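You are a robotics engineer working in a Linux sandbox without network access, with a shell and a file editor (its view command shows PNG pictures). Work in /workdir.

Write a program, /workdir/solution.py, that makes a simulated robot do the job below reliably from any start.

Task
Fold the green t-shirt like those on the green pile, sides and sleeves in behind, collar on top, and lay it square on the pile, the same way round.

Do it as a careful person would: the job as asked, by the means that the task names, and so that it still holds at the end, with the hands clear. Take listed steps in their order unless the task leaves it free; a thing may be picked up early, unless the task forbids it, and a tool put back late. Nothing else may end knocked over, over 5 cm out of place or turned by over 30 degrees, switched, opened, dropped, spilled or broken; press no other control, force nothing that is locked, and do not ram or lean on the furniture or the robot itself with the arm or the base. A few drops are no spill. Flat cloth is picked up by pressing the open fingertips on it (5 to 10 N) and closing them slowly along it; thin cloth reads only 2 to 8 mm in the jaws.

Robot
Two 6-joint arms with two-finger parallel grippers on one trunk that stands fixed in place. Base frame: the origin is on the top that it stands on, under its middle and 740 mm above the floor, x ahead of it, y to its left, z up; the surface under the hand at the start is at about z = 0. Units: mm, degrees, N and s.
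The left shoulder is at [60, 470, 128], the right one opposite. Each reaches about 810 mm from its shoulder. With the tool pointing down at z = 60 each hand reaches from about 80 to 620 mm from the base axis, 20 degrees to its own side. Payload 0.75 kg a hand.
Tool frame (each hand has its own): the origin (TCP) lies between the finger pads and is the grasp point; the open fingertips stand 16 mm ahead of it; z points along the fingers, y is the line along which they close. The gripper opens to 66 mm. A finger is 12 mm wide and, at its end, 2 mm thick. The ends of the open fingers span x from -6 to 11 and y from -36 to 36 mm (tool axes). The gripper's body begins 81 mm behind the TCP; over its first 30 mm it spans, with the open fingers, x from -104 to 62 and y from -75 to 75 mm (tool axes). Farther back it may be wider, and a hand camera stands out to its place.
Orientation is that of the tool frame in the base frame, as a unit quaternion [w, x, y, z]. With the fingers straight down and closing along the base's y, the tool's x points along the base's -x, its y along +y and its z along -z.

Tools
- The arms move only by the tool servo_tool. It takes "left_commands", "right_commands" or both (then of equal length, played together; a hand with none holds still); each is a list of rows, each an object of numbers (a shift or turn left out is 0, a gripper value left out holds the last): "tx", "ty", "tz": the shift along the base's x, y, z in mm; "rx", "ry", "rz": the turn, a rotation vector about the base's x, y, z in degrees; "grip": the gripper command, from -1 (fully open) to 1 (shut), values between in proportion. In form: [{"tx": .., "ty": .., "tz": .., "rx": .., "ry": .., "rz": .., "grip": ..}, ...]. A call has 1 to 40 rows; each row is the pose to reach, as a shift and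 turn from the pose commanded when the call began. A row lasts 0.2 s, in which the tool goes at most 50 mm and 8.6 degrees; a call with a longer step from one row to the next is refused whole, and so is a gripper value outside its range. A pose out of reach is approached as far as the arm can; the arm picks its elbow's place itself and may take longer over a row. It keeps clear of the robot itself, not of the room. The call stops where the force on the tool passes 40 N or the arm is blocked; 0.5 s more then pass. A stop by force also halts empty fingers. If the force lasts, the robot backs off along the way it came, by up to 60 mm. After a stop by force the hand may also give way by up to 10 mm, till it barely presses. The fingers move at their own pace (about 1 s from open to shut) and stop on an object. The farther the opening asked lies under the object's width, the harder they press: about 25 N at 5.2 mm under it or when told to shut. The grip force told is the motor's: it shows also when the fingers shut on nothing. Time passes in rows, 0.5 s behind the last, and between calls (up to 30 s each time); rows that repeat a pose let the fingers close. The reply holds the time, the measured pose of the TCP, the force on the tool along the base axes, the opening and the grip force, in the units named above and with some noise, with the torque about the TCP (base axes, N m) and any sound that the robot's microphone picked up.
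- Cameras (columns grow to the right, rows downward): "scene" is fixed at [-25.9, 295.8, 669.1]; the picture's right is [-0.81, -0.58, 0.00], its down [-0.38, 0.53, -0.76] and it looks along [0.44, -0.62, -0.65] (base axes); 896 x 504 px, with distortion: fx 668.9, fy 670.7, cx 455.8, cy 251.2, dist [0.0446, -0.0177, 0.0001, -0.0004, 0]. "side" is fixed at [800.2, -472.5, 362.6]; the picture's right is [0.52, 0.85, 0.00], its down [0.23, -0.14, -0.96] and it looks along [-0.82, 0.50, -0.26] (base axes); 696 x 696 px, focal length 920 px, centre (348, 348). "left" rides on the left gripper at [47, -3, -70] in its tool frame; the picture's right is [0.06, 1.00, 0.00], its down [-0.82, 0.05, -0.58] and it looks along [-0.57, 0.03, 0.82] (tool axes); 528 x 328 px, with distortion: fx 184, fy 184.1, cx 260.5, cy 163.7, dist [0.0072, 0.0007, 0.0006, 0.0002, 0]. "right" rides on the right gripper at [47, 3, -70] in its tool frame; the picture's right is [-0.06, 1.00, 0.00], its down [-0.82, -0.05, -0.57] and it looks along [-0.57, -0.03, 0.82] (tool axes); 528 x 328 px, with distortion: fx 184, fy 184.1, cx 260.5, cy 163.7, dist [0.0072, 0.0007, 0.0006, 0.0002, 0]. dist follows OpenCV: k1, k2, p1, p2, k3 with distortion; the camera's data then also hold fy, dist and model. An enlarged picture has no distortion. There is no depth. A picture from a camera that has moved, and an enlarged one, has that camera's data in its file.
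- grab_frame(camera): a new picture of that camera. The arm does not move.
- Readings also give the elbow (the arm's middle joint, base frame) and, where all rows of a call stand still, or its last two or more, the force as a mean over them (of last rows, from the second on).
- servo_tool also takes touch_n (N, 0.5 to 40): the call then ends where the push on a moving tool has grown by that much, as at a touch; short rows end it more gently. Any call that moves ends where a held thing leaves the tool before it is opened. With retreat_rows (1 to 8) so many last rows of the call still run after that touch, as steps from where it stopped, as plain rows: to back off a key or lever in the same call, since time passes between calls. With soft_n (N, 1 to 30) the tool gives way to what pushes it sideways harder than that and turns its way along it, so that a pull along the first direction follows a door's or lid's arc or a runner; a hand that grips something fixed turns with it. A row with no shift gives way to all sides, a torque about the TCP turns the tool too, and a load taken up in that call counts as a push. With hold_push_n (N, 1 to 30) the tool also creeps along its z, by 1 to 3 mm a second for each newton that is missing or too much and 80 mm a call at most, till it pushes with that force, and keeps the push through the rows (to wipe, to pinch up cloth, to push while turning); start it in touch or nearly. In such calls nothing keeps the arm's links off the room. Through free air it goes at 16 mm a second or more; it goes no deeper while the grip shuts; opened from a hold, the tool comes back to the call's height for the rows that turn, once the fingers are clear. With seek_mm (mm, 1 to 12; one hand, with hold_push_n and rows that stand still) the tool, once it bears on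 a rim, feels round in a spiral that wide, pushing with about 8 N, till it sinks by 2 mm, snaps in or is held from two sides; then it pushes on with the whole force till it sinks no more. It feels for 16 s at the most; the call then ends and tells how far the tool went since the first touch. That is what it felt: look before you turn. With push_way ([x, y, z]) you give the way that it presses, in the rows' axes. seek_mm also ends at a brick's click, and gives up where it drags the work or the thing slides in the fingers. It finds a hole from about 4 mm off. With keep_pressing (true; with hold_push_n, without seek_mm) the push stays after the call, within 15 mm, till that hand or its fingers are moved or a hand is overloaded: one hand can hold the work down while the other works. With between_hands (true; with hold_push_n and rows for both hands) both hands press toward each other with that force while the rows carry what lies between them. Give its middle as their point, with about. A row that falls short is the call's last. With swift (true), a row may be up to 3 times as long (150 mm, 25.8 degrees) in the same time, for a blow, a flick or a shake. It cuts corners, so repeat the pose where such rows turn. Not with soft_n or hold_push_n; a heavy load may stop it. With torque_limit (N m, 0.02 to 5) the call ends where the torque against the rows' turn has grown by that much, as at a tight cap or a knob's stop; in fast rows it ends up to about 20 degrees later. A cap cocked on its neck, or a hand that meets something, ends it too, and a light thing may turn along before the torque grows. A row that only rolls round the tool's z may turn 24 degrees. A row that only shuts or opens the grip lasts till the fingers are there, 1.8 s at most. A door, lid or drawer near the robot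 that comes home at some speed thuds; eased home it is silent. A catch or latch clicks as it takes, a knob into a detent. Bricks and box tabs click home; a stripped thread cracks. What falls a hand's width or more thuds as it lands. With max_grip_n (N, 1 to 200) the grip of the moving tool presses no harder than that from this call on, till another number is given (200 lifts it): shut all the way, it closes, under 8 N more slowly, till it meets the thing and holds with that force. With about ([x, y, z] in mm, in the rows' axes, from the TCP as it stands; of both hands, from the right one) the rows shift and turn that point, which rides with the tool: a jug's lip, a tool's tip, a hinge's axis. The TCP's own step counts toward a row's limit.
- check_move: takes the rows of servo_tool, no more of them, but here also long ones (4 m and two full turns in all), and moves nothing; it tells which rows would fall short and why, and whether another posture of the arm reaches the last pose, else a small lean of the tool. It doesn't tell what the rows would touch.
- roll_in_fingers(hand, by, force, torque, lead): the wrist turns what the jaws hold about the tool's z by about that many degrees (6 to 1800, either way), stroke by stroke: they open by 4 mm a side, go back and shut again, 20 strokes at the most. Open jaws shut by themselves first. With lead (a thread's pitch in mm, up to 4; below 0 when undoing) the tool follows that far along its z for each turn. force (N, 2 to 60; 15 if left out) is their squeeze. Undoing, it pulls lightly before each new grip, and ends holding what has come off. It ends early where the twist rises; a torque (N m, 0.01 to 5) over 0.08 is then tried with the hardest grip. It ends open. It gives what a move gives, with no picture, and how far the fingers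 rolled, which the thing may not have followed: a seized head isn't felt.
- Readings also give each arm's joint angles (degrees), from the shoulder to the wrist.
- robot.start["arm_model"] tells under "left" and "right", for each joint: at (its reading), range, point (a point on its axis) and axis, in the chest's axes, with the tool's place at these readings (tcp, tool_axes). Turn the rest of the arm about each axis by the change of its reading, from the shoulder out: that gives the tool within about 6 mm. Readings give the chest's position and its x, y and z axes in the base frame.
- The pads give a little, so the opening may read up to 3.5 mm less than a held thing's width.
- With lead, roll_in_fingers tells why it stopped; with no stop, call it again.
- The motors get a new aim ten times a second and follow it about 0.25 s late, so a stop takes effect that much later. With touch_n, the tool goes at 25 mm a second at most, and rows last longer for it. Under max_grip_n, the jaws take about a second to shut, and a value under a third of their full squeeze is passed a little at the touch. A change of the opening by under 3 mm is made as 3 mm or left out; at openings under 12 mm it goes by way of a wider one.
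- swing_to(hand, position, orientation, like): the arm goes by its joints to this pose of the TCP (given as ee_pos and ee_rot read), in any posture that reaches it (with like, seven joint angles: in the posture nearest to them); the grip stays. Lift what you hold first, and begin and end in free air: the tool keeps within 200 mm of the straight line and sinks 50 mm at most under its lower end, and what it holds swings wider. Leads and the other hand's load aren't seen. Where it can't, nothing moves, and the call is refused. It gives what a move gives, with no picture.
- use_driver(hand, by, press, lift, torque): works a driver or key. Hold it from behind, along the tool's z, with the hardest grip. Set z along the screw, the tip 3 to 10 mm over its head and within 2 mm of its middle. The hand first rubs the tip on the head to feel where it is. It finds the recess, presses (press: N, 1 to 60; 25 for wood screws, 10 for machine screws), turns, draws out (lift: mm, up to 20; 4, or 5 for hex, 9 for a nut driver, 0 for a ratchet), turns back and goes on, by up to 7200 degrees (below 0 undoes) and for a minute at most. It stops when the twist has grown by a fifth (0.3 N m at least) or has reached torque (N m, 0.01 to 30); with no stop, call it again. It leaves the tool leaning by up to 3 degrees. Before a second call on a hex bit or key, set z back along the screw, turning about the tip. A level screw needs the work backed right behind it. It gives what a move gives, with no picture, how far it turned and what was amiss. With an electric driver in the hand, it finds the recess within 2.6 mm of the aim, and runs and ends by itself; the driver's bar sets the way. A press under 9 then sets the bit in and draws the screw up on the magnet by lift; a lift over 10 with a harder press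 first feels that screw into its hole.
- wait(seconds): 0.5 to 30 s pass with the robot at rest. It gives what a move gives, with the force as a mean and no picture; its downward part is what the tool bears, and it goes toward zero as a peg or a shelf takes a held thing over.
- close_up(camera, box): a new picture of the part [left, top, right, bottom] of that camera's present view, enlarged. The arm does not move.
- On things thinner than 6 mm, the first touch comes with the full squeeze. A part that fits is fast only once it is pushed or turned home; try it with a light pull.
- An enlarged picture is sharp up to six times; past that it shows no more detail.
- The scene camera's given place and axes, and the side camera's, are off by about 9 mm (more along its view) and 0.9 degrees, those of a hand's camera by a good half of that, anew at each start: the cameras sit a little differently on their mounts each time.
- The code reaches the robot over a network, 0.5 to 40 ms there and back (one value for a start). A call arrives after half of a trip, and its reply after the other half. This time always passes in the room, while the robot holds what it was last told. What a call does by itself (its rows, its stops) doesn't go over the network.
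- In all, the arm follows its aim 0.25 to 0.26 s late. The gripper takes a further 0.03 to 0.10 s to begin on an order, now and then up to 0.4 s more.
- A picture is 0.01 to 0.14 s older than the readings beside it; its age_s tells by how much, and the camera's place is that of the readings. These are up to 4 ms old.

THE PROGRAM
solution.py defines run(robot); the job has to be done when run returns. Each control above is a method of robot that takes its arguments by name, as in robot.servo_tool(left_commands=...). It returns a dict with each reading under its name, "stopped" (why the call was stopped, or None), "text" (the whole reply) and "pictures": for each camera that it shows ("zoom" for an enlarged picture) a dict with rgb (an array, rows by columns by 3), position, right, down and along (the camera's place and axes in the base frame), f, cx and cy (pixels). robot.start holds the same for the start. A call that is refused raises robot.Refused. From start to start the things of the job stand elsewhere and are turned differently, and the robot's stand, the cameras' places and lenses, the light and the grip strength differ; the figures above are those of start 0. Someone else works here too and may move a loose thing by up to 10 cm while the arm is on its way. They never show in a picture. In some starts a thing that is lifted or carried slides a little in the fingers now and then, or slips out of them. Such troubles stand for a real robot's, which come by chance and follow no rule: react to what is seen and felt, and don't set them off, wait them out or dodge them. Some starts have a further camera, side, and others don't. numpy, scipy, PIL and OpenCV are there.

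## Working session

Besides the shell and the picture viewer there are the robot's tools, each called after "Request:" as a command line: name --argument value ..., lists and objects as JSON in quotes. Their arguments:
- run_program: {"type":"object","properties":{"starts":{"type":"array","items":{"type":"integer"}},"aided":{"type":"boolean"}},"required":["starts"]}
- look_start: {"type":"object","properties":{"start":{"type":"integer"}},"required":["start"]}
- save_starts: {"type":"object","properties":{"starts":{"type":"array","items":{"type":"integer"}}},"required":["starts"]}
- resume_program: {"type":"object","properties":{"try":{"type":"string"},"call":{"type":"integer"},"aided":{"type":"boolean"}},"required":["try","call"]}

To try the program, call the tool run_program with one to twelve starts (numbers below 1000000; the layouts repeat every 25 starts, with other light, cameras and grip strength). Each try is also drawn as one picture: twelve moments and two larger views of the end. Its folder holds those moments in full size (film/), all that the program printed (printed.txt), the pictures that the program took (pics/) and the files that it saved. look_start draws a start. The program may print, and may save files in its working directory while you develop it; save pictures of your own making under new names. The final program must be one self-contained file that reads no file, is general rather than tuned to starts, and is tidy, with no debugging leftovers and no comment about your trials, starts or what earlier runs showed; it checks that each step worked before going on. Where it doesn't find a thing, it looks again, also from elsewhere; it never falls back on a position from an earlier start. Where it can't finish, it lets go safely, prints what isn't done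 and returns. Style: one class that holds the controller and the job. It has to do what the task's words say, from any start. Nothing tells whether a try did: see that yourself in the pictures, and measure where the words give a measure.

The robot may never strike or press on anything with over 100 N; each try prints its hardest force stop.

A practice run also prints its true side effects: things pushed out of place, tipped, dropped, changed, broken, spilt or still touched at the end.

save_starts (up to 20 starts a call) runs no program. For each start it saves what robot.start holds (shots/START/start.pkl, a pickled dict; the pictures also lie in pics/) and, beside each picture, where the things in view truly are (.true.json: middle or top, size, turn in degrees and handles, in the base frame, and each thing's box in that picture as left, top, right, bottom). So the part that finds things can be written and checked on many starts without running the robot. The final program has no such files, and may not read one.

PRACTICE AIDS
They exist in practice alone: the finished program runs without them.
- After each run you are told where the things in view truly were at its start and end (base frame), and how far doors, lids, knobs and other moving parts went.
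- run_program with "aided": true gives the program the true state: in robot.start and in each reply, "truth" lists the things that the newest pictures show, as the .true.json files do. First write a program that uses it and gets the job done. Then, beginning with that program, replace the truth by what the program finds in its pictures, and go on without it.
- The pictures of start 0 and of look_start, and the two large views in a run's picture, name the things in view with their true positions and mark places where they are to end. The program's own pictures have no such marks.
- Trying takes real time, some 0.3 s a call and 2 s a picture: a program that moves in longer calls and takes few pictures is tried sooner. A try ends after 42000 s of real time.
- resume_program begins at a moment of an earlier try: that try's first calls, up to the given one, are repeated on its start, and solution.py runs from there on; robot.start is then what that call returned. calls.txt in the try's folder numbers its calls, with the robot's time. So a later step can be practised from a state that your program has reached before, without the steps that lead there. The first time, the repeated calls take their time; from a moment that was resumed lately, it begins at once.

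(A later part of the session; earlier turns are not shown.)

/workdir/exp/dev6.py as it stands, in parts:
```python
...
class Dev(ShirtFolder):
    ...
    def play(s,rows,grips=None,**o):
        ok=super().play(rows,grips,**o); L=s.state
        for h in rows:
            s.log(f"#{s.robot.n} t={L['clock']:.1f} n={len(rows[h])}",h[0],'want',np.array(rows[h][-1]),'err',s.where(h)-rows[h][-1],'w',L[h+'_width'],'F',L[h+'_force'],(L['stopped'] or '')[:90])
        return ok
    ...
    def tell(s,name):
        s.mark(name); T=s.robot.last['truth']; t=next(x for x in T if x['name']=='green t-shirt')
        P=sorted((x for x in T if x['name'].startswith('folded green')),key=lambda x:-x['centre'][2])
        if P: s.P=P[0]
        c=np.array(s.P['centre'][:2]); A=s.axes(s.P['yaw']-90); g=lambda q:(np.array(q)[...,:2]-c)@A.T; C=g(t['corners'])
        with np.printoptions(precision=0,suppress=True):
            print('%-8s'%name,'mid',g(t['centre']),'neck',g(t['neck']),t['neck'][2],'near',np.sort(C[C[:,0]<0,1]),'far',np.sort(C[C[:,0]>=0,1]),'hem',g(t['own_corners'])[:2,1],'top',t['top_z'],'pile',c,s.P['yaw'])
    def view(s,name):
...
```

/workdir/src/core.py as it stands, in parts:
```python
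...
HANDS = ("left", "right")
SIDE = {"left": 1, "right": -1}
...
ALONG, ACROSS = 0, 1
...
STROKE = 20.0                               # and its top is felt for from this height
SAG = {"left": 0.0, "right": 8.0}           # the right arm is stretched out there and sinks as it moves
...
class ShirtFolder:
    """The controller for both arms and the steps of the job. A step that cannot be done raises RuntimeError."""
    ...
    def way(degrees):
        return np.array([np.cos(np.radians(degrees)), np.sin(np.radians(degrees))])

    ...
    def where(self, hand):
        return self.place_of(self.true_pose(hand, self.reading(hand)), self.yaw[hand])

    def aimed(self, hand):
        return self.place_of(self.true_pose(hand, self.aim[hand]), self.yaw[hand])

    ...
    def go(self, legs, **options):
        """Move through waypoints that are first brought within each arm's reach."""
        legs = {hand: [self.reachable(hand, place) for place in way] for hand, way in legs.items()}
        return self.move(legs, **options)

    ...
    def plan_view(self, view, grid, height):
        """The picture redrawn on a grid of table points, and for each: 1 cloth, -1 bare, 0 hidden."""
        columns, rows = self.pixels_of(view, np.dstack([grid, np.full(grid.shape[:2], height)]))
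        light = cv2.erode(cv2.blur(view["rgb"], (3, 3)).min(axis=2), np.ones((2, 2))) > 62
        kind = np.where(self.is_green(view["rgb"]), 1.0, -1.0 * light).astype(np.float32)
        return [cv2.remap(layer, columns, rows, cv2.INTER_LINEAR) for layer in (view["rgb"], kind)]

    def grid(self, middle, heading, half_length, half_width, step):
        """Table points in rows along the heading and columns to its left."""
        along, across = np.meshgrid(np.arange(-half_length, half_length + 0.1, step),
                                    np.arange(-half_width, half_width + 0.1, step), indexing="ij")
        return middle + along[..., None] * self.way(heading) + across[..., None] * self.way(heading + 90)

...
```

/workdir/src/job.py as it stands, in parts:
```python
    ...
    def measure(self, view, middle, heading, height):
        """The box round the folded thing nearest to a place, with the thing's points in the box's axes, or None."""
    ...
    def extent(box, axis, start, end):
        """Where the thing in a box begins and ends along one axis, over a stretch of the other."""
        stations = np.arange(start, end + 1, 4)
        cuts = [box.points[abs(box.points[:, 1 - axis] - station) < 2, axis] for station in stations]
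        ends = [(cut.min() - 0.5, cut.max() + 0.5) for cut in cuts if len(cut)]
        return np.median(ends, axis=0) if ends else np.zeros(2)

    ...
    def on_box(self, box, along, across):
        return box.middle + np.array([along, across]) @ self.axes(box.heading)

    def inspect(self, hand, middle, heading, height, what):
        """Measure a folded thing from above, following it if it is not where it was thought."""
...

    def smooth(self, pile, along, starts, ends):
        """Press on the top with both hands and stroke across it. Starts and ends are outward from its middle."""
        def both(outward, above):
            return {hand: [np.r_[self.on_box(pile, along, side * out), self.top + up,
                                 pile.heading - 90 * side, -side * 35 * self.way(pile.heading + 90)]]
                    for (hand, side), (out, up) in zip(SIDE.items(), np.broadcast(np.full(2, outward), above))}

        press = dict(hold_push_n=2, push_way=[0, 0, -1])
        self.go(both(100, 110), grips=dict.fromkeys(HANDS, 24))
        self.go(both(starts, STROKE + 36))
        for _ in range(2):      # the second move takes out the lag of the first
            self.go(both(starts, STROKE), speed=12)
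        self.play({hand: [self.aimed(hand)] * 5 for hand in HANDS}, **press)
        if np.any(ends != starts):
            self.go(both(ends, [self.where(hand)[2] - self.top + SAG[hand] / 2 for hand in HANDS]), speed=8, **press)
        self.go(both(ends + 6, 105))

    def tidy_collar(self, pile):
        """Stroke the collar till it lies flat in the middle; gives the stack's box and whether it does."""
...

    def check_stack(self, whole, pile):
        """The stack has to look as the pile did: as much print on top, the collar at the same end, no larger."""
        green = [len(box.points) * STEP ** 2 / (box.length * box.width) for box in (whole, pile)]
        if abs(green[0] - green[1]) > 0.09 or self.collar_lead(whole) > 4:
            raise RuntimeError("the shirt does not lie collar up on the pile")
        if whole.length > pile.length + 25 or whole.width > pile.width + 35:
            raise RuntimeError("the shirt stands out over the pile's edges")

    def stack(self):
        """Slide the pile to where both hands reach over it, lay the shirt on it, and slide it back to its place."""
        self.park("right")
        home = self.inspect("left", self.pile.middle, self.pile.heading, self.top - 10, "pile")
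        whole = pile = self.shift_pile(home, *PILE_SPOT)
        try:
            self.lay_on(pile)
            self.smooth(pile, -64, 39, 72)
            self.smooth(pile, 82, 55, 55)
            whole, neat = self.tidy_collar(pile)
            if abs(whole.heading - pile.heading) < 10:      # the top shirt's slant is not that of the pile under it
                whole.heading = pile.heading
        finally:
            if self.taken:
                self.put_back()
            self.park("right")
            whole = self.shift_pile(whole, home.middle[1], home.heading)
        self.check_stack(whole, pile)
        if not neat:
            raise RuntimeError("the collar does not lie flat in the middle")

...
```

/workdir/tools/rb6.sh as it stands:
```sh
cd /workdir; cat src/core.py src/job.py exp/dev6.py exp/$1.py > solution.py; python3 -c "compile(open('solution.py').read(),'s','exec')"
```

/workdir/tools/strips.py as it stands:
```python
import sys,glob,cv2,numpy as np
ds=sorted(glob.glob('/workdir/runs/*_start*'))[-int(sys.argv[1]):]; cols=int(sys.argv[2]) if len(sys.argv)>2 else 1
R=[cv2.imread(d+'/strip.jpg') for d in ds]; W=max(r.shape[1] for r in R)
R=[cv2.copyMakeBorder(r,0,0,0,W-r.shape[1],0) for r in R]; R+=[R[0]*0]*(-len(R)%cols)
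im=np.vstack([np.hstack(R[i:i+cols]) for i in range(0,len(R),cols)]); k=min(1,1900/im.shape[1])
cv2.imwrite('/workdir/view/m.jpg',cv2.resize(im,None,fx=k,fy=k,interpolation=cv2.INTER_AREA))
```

View /workdir/view/m.jpg

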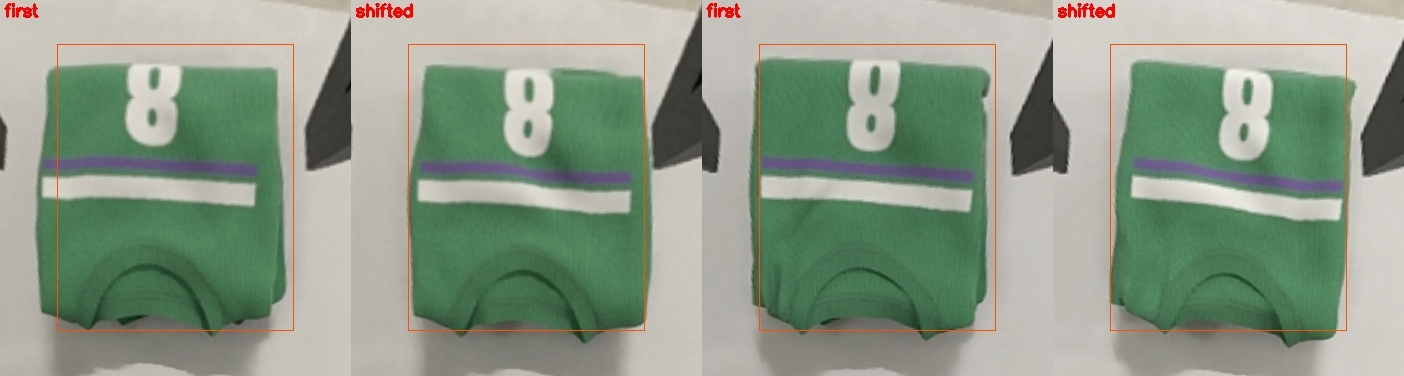

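```bash
cd /workdir && python3 - <<'E'
j=open('src/job.py').read()
a=j.index('    def smooth('); b=j.index('    def check_stack(')
j=j[:a]+'''    def smooth(self, pile, along, out, stretch, offset=0.0):
        """Press on the top this far out to either side of an offset; draw the hands apart and over to the middle."""
        def both(centre, out, heights):
            return {hand: [np.r_[self.on_box(pile, along, centre + side * out), height,
                                 pile.heading - 90 * side, -35 * side * left]]
                    for (hand, side), height in zip(SIDE.items(), np.full(2, heights))}

        left, press = self.way(pile.heading + 90), dict(hold_push_n=4, push_way=[0, 0, -1])
        self.go(both(0, 100, self.top + 110), grips=dict.fromkeys(HANDS, 24))
        self.go(both(offset, out, self.top + STROKE + 36))
        for _ in range(2):      # a second move takes out the lag of the first
            self.go(both(offset, out, self.top + STROKE), speed=12)
        self.play({hand: [self.aimed(hand)] * 6 for hand in HANDS}, **press)
        for sag in (0.5, 0):
            lagging = {hand: self.where(hand) for hand in HANDS}
            self.go(both(0, out + stretch, [lagging[hand][2] + sag * SAG[hand] for hand in HANDS]), speed=8, **press)
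        # Aimed back by their lag, the hands rise without dragging the cloth along.
        self.go({hand: [lagging[hand] + np.r_[-3 * side * left, up + SAG[hand], 0, 0, 0] for up in (32, 75)]
                 for hand, side in SIDE.items()})

    def overhang(self, whole, pile, along):
        """How much farther the stack stands out to the left of the pile's middle than to its right, at a station."""
        middle = self.on_box(whole, along, self.extent(whole, ACROSS, along - 15, along + 15).mean())
        return 2 * (middle - pile.middle) @ self.way(pile.heading + 90)

    def square_up(self, pile):
        """Stroke the shirt till it lies flat and in the middle; gives the stack's box and whether it does."""
        self.smooth(pile, -64, 36, 28)
        for attempt in range(4):
            self.go({"right": [[300, -150, 200, 90, 0, 10]]})
            whole = self.inspect("left", pile.middle, pile.heading, self.top + 14, "pile")
            collar, shadow = self.collar_on(pile, whole.view)
            flat = shadow < 260
            near = np.clip(0.5 * collar + 0.4 * self.overhang(whole, pile, -65), -22, 22)
            far = np.clip(0.75 * self.overhang(whole, pile, 70), -16, 16)
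            if attempt == 3 or (attempt and flat and max(abs(near), abs(far)) < 8):
                return whole, flat and abs(collar) < 22
            if not attempt or abs(far) > 5:
                self.smooth(pile, 72, 52, 1, far)
            if not flat or abs(near) > 5:
                self.smooth(pile, -60, 50, 5 if flat else 14, near)

'''+j[b:]
j=j.replace('''            self.smooth(pile, -64, 39, 72)
            self.smooth(pile, 82, 55, 55)
            whole, neat = self.tidy_collar(pile)
''','''            whole, neat = self.square_up(pile)
''')
open('src/job.py','w').write(j)
E
cat > exp/g3.py <<'E'
class X(Dev):
    def smooth(s,*a):
        ShirtFolder.smooth(s,*a); s.tell('%d/%d'%(a[1],round((a+(0,))[4])))
    def collar_on(s,pile,view):
        r=ShirtFolder.collar_on(s,pile,view); w=s.measure(view,pile.middle,pile.heading,s.top+14); print('   seen',np.round(r),[round(s.overhang(w,pile,a)) for a in(-65,70)])
        im=s.plan_view(view,s.grid(pile.middle,pile.heading+180,150,140,.8),54)[0]; im=np.uint8(255*(im/255.)**.7)
        cv2.rectangle(im,(175-118,187-143),(175+118,187+143),(255,80,0),1)
        s.film=getattr(s,'film',[])+[im]; cv2.imwrite('strip.jpg',np.hstack(s.film)[...,::-1]); return r
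def run(robot):
    s=X(robot,'released'); s.tell('start'); print(s.square_up(s.moved)[1])
E
sed -i "s/'hem',g(t\['own_corners'\])\[:2,1\]/'xs',C[np.lexsort((C[:,1],C[:,0]>0)),0]/" exp/dev6.py; bash tools/rb6.sh g3
```

```text
(no output)
```

Request:
resume_program --try "155_start322" --call 131 --aided true

```text
start 322: the program ran to its end; ended at 240 s after 36 calls; force stops 0; side effects: sports pile was pushed out of place; picture: runs/161_start322/film.png
truly, at the start (base frame, mm): green t-shirt middle [279.0, -100.0, 2.0], its own corners (two of the hem, then the upper outer ends) [[510.0, 67.0, 2.0], [510.0, -266.0, 2.0], [164.0, -352.0, 3.0], [164.0, 152.0, 3.0]], the middle of its top edge [76.0, -100.0, 2.0], 100% lying open; folded green t-shirt middle [338.0, 300.0, 31.0], turned 92.0 degrees; folded green t-shirt middle [338.0, 307.0, 10.0], turned 90.0 degrees
truly, at the end (base frame, mm): green t-shirt middle [358.0, 143.0, 54.0], its own corners (two of the hem, then the upper outer ends) [[282.0, 103.0, 49.0], [268.0, 156.0, 49.0], [334.0, 99.0, 50.0], [361.0, 165.0, 50.0]], the middle of its top edge [251.0, 119.0, 43.0], 27% lying open; folded green t-shirt middle [347.0, 147.0, 31.0], turned 98.0 degrees; folded green t-shirt middle [345.0, 148.0, 10.0], turned 96.0 degrees
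state 149_start322 0.33
start    mid [13. -4.] neck [-89.  -7.] 52.0 near [-86.  73.] far [-91.  86.] xs [-80. -81. 102. 104.] top 86.0 pile [347. 147.] 98.0
-64/0    mid [10. -5.] neck [-99. -14.] 43.0 near [-86.  80.] far [-91.  87.] xs [-101.  -95.  102.  102.] top 81.0 pile [347. 147.] 98.0
   seen [-6. 12.] [-9, -8]
72/-6    mid [10. -5.] neck [-98. -16.] 43.0 near [-88.  80.] far [-90.  87.] xs [-96. -95. 106. 103.] top 77.0 pile [347. 147.] 98.0
-60/-7   mid [10. -5.] neck [-99. -14.] 43.0 near [-88.  83.] far [-90.  87.] xs [-98. -95. 106. 103.] top 77.0 pile [347. 147.] 98.0
   seen [-7.  0.] [-8, -6]
True
```

Request:
resume_program --try "159_start328" --call 131 --aided true

```text
start 328: the program ran to its end; ended at 245 s after 36 calls; force stops 0; side effects: sports pile was pushed out of place; picture: runs/162_start328/film.png
truly, at the start (base frame, mm): green t-shirt middle [279.0, -100.0, 2.0], its own corners (two of the hem, then the upper outer ends) [[510.0, 67.0, 2.0], [511.0, -266.0, 2.0], [164.0, -352.0, 3.0], [164.0, 153.0, 3.0]], the middle of its top edge [76.0, -100.0, 2.0], 100% lying open; folded green t-shirt middle [350.0, 247.0, 31.0], turned 94.0 degrees; folded green t-shirt middle [348.0, 253.0, 10.0], turned 92.0 degrees
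truly, at the end (base frame, mm): green t-shirt middle [364.0, 145.0, 54.0], its own corners (two of the hem, then the upper outer ends) [[280.0, 99.0, 49.0], [275.0, 153.0, 44.0], [355.0, 100.0, 50.0], [354.0, 174.0, 52.0]], the middle of its top edge [258.0, 133.0, 44.0], 26% lying open; folded green t-shirt middle [362.0, 143.0, 31.0], turned 99.0 degrees; folded green t-shirt middle [360.0, 144.0, 10.0], turned 97.0 degrees
state 149_start328 0.42
start    mid [ 9. 13.] neck [-87.  11.] 64.0 near [-66.  94.] far [-78. 101.] xs [-86. -83. 101. 100.] top 82.0 pile [362. 143.] 99.0
-64/0    mid [ 5. 13.] neck [-100.   20.] 44.0 near [-77. 105.] far [-77. 101.] xs [-97. -97.  96.  98.] top 78.0 pile [362. 143.] 99.0
   seen [18. 88.] [24, 26]
72/16    mid [5. 9.] neck [-100.   21.] 43.0 near [-75. 102.] far [-86.  89.] xs [-100.  -93.   93.  102.] top 75.0 pile [362. 143.] 99.0
-60/18   mid [2. 2.] neck [-104.    6.] 44.0 near [-93.  89.] far [-87.  87.] xs [-99. -98.  95.  98.] top 76.0 pile [362. 143.] 99.0
   seen [ 2. 60.] [1, -2]
True
```

Request:
resume_program --try "157_start329" --call 131 --aided true

```text
start 329: the program ran to its end; ended at 282 s after 62 calls; force stops 0; side effects: sports pile was pushed out of place; picture: runs/163_start329/film.png
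truly, at the start (base frame, mm): green t-shirt middle [279.0, -100.0, 2.0], its own corners (two of the hem, then the upper outer ends) [[510.0, 67.0, 2.0], [510.0, -266.0, 2.0], [164.0, -352.0, 3.0], [164.0, 152.0, 3.0]], the middle of its top edge [76.0, -100.0, 2.0], 100% lying open; folded green t-shirt middle [359.0, 368.0, 31.0], turned 90.0 degrees; folded green t-shirt middle [360.0, 377.0, 10.0], turned 88.0 degrees
truly, at the end (base frame, mm): green t-shirt middle [372.0, 143.0, 54.0], its own corners (two of the hem, then the upper outer ends) [[284.0, 113.0, 50.0], [291.0, 154.0, 48.0], [349.0, 75.0, 52.0], [327.0, 201.0, 60.0]], the middle of its top edge [267.0, 122.0, 43.0], 25% lying open; folded green t-shirt middle [367.0, 144.0, 31.0], turned 97.0 degrees; folded green t-shirt middle [365.0, 145.0, 10.0], turned 95.0 degrees
state 149_start329 0.45
start    mid [ 9. -4.] neck [-87.   2.] 45.0 near [-83.  67.] far [-86.  82.] xs [-84. -81. 101.  99.] top 85.0 pile [367. 144.] 97.0
-64/0    mid [ 6. -7.] neck [-99. -19.] 43.0 near [-104.   67.] far [-85.  82.] xs [ -90. -101.  102.   96.] top 78.0 pile [367. 144.] 97.0
   seen [-19.  12.] [-16, -12]
72/-9    mid [ 5. -5.] neck [-99. -18.] 44.0 near [-103.   69.] far [-81.  82.] xs [ -87. -101.  106.   96.] top 75.0 pile [367. 144.] 97.0
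-60/-16  mid [ 6. -2.] neck [-101.  -10.] 43.0 near [-96.  77.] far [-80.  83.] xs [ -89. -100.  106.   96.] top 74.0 pile [367. 144.] 97.0
   seen [-9. 24.] [-10, 1]
-60/-9   mid [ 6. -2.] neck [-101.  -11.] 43.0 near [-97.  77.] far [-79.  83.] xs [ -89. -101.  106.   96.] top 74.0 pile [367. 144.] 97.0
   seen [-9. 20.] [-10, 2]
-60/-8   mid [ 5. -2.] neck [-102.  -10.] 43.0 near [-96.  78.] far [-79.  83.] xs [ -90. -101.  105.   96.] top 74.0 pile [367. 144.] 97.0
   seen [-8. 24.] [-9, 2]
True
```

Request:
resume_program --try "160_start331" --call 134 --aided true

```text
start 331: the program ran to its end; ended at 248 s after 36 calls; force stops 0; side effects: sports pile was pushed out of place; picture: runs/164_start331/film.png
truly, at the start (base frame, mm): green t-shirt middle [279.0, -100.0, 2.0], its own corners (two of the hem, then the upper outer ends) [[510.0, 67.0, 2.0], [510.0, -266.0, 2.0], [164.0, -352.0, 3.0], [164.0, 152.0, 3.0]], the middle of its top edge [76.0, -100.0, 2.0], 100% lying open; folded green t-shirt middle [317.0, 309.0, 31.0], turned 115.0 degrees; folded green t-shirt middle [315.0, 319.0, 10.0], turned 113.0 degrees
truly, at the end (base frame, mm): green t-shirt middle [370.0, 151.0, 52.0], its own corners (two of the hem, then the upper outer ends) [[280.0, 115.0, 49.0], [267.0, 171.0, 48.0], [360.0, 100.0, 51.0], [338.0, 204.0, 56.0]], the middle of its top edge [263.0, 134.0, 44.0], 27% lying open; folded green t-shirt middle [367.0, 147.0, 31.0], turned 98.0 degrees; folded green t-shirt middle [365.0, 147.0, 10.0], turned 96.0 degrees
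state 149_start331 0.3
start    mid [8. 9.] neck [-89.   6.] 68.0 near [-76.  97.] far [-77.  99.] xs [-89. -93.  97.  99.] top 84.0 pile [367. 147.] 98.0
-64/0    mid [5. 9.] neck [-102.    9.] 46.0 near [-79. 103.] far [-78.  98.] xs [-100.  -93.   95.   98.] top 77.0 pile [367. 147.] 98.0
   seen [11.  0.] [18, 16]
72/12    mid [6. 6.] neck [-102.    8.] 47.0 near [-79. 103.] far [-80.  89.] xs [-101.  -92.   97.  100.] top 72.0 pile [367. 147.] 98.0
-60/13   mid [4. 4.] neck [-105.    2.] 44.0 near [-86. 101.] far [-89.  87.] xs [-104.  -93.   88.   99.] top 72.0 pile [367. 147.] 98.0
   seen [3. 0.] [16, 2]
True
```

```bash
cd /workdir; cp src/final_084.py solution.py; grep -h -B8 "MARK -\?[0-9]" runs/163*/log.txt | cut -c1-170; python3 tools/strips.py 4 2
```

```text
#137 t=212.5 n=6 l want [295.7 170.5  63.  -81.    5.5 -34.6] err [-0.2 -2.1 -5.3 -0.6 -0.  -0.2] w 24.2 F [-0.9, 1.6, 7.0] 
#137 t=212.5 n=6 r want [306.9  99.4  63.   99.   -5.5  34.6] err [-1.8  1.2 -7.2  0.3  0.1  0.7] w 23.7 F [0.8, 0.3, 4.9] 
#138 t=213.8 n=4 l want [291.3 198.2  57.7 -81.    5.5 -34.6] err [-2.6 -5.8 -1.9 -0.3 -0.4 -0.4] w 24.2 F [2.0, -5.3, 3.1] 
#138 t=213.8 n=4 r want [311.3  71.7  59.8  99.   -5.5  34.6] err [-11.    7.9  -5.8   1.   -0.8   0.2] w 23.7 F [2.7, 9.0, 3.8] 
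#139 t=214.8 n=2 l want [291.3 198.2  55.8 -81.    5.5 -34.6] err [-1.5 -0.  -1.5 -0.4 -0.2  0.2] w 24.1 F [1.5, -3.6, 3.6] 
#139 t=214.8 n=2 r want [311.3  71.7  54.   99.   -5.5  34.6] err [-8.2  4.  -0.1  0.7 -0.7  0. ] w 23.4 F [-0.1, 8.2, 3.7] 
#140 t=215.8 n=2 l want [289.1 189.4 130.8 -81.3   5.1 -35. ] err [ -0.3   9.4 -11.5   0.9  -0.6   1.3] w 24.2 F [-0.2, 0.4, -3.2] 
#140 t=215.8 n=2 r want [299.9  82.6 137.  100.   -6.3  34.7] err [ 15.9 -14.3 -22.9  -1.7   0.5  -2.4] w 23.7 F [-0.3, -0.3, -2.9] 
MARK -64/0 141
--
#150 t=230.1 n=6 l want [428.9 198.9  63.  -81.    5.5 -34.6] err [ 0.8 -1.1 -4.1 -0.2  0.3 -0.5] w 24.4 F [-0.8, 0.2, 5.1] 
#150 t=230.1 n=6 r want [445.1  96.2  63.   99.   -3.2  37.9] err [ 1.   2.1 -7.7  0.2  0.4  1.1] w 23.7 F [3.7, 3.7, 4.9] 
#151 t=231.0 n=2 l want [427.3 208.6  58.9 -81.    5.5 -34.6] err [-1.1 -7.8 -2.  -0.4 -0.1 -0.3] w 24.2 F [4.9, -3.8, 4.1] 
#151 t=231.0 n=2 r want [443.9 103.9  59.3  99.   -2.7  38.7] err [ 1.8 -3.9 -3.2  0.2 -0.2 -0.6] w 23.7 F [-6.6, -8.7, 2.1] 
#152 t=231.8 n=1 l want [427.3 208.6  56.9 -81.    5.5 -34.6] err [-2.5 -2.9 -0.5 -0.2 -0.3 -0.1] w 24.4 F [3.0, -5.2, 3.7] 
#152 t=231.8 n=1 r want [443.9 103.9  56.1  99.   -2.7  38.7] err [ 2.2  0.3 -1.7 -0.1  0.6 -0.1] w 23.7 F [4.0, 1.4, 5.5] 
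#153 t=232.8 n=2 l want [426.7 197.8 131.9 -81.4   5.3 -34.9] err [ -3.1  11.1 -16.1   0.3  -1.1   1.5] w 24.4 F [-0.5, -0.6, -2.2] 
#153 t=232.8 n=2 r want [445.2 103.  139.1  99.2   0.4  43.1] err [ -5.2   3.7 -23.3   0.2  -1.5  -1.5] w 23.7 F [4.7, 5.2, -0.1] 
MARK 72/-9 154
--
#159 t=239.3 n=6 l want [300.  168.9  63.  -81.    5.5 -34.6] err [-0.1 -1.9 -4.3  0.   0.3 -0.5] w 24.4 F [-0.4, 0.5, 4.8] 
#159 t=239.3 n=6 r want [315.6  70.1  63.   99.   -5.5  34.6] err [ 0.5  1.9 -7.5  0.2  0.3  0.8] w 23.7 F [0.5, -0.2, 4.5] 
#160 t=240.4 n=3 l want [296.7 189.9  58.7 -81.    5.5 -34.6] err [-0.6 -3.7 -2.1 -0.3 -0.3 -0. ] w 24.4 F [2.3, -5.4, 3.2] 
#160 t=240.4 n=3 r want [313.9  81.3  59.5  99.   -5.5  34.6] err [ 2.8 -4.6 -4.9 -0.2 -0.1 -0.3] w 23.5 F [-3.9, -7.2, 5.3] 
#161 t=241.2 n=1 l want [296.7 189.9  56.6 -81.    5.5 -34.6] err [-0.6  0.1 -0.8 -0.3 -0.3 -0.1] w 24.4 F [2.2, -4.1, 5.3] 
#161 t=241.2 n=1 r want [313.9  81.3  54.7  99.   -5.5  34.6] err [ 2.6 -1.4  0.2 -0.4  0.1 -0.2] w 23.5 F [-3.6, -7.0, 3.4] 
#162 t=242.1 n=2 l want [296.5 183.2 131.6 -81.3   5.2 -34.6] err [ -0.7   9.2 -14.6   1.1  -0.6   1.6] w 24.4 F [1.0, 1.9, -1.4] 
#162 t=242.1 n=2 r want [316.2  79.6 137.7  98.8  -5.6  34.3] err [ -6.6   3.6 -22.9  -0.1  -1.1  -1.6] w 23.7 F [-0.1, 0.1, -1.6] 
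MARK -60/-16 163
--
#172 t=256.6 n=6 l want [298.8 176.4  63.  -81.    5.5 -34.6] err [ 1.2 -2.  -4.8  0.2  0.2 -0.6] w 24.1 F [0.4, 0.4, 5.5] 
#172 t=256.6 n=6 r want [314.4  77.6  63.   99.   -5.5  34.6] err [-0.3  2.  -7.2  0.1 -0.1  0.6] w 23.5 F [0.7, 2.2, 4.6] 
#173 t=257.6 n=2 l want [296.7 189.9  58.2 -81.    5.5 -34.6] err [-2.2 -5.3 -1.7 -0.4 -0.6 -0.1] w 24.1 F [2.1, -5.7, 2.3] 
#173 t=257.6 n=2 r want [313.9  81.3  59.8  99.   -5.5  34.6] err [ 0.4 -2.8 -4.4 -0.1  0.   0.1] w 23.5 F [-3.7, -4.0, 3.1] 
#174 t=258.4 n=1 l want [296.7 189.9  56.6 -81.    5.5 -34.6] err [-2.2 -0.7 -0.8 -0.9 -0.5  0.2] w 23.9 F [0.8, -4.9, 3.6] 
#174 t=258.4 n=1 r want [313.9  81.3  55.4  99.   -5.5  34.6] err [ 1.1 -0.9 -0.3 -0.4 -0.  -0.1] w 23.4 F [-4.0, -5.5, 4.7] 
#175 t=259.3 n=2 l want [295.  181.7 131.6 -81.4   4.9 -34.7] err [  0.7   8.3 -14.2   0.7  -0.8   1.2] w 24.1 F [-0.4, 0.0, -3.1] 
#175 t=259.3 n=2 r want [313.8  81.4 138.4  98.9  -5.5  34.6] err [  1.8  -1.  -25.3  -0.1  -0.9  -2.1] w 23.7 F [0.6, 0.5, -2.0] 
MARK -60/-9 176
--
#185 t=273.5 n=6 l want [298.7 176.7  63.  -81.    5.5 -34.6] err [ 0.9 -1.7 -4.3  0.1  0.5 -0.5] w 23.8 F [1.4, 0.9, 3.6] 
#185 t=273.5 n=6 r want [314.4  77.9  63.   99.   -5.5  34.6] err [ 0.   1.7 -7.9 -0.2  0.2  0.7] w 23.7 F [1.1, -0.1, 6.0] 
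#186 t=274.5 n=2 l want [296.7 189.9  58.7 -81.    5.5 -34.6] err [-2.  -5.3 -2.4 -0.3 -0.6 -0.2] w 23.9 F [3.5, -5.7, 2.9] 
#186 t=274.5 n=2 r want [313.9  81.3  59.1  99.   -5.5  34.6] err [ 0.3 -2.8 -3.7  0.1 -0.3 -0.5] w 23.7 F [-3.5, -4.0, 2.4] 
#187 t=275.3 n=1 l want [296.7 189.9  56.3 -81.    5.5 -34.6] err [-2.8 -1.3 -0.4 -0.6 -0.4 -0.1] w 23.8 F [1.8, -5.2, 4.7] 
#187 t=275.3 n=1 r want [313.9  81.3  55.5  99.   -5.5  34.6] err [ 0.7 -1.  -0.3 -0.1 -0.1 -0. ] w 23.5 F [-1.6, -4.3, 4.0] 
#188 t=276.2 n=2 l want [295.2 181.6 131.3 -81.3   4.9 -34.8] err [ -1.8  10.3 -10.6   0.8  -0.6   1.5] w 23.8 F [0.2, 0.5, -1.9] 
#188 t=276.2 n=2 r want [313.7  81.4 138.5  99.1  -5.8  34.1] err [ -0.8   0.5 -23.1  -0.2  -1.   -2. ] w 23.7 F [0.7, 0.1, -1.9] 
MARK -60/-8 189
```

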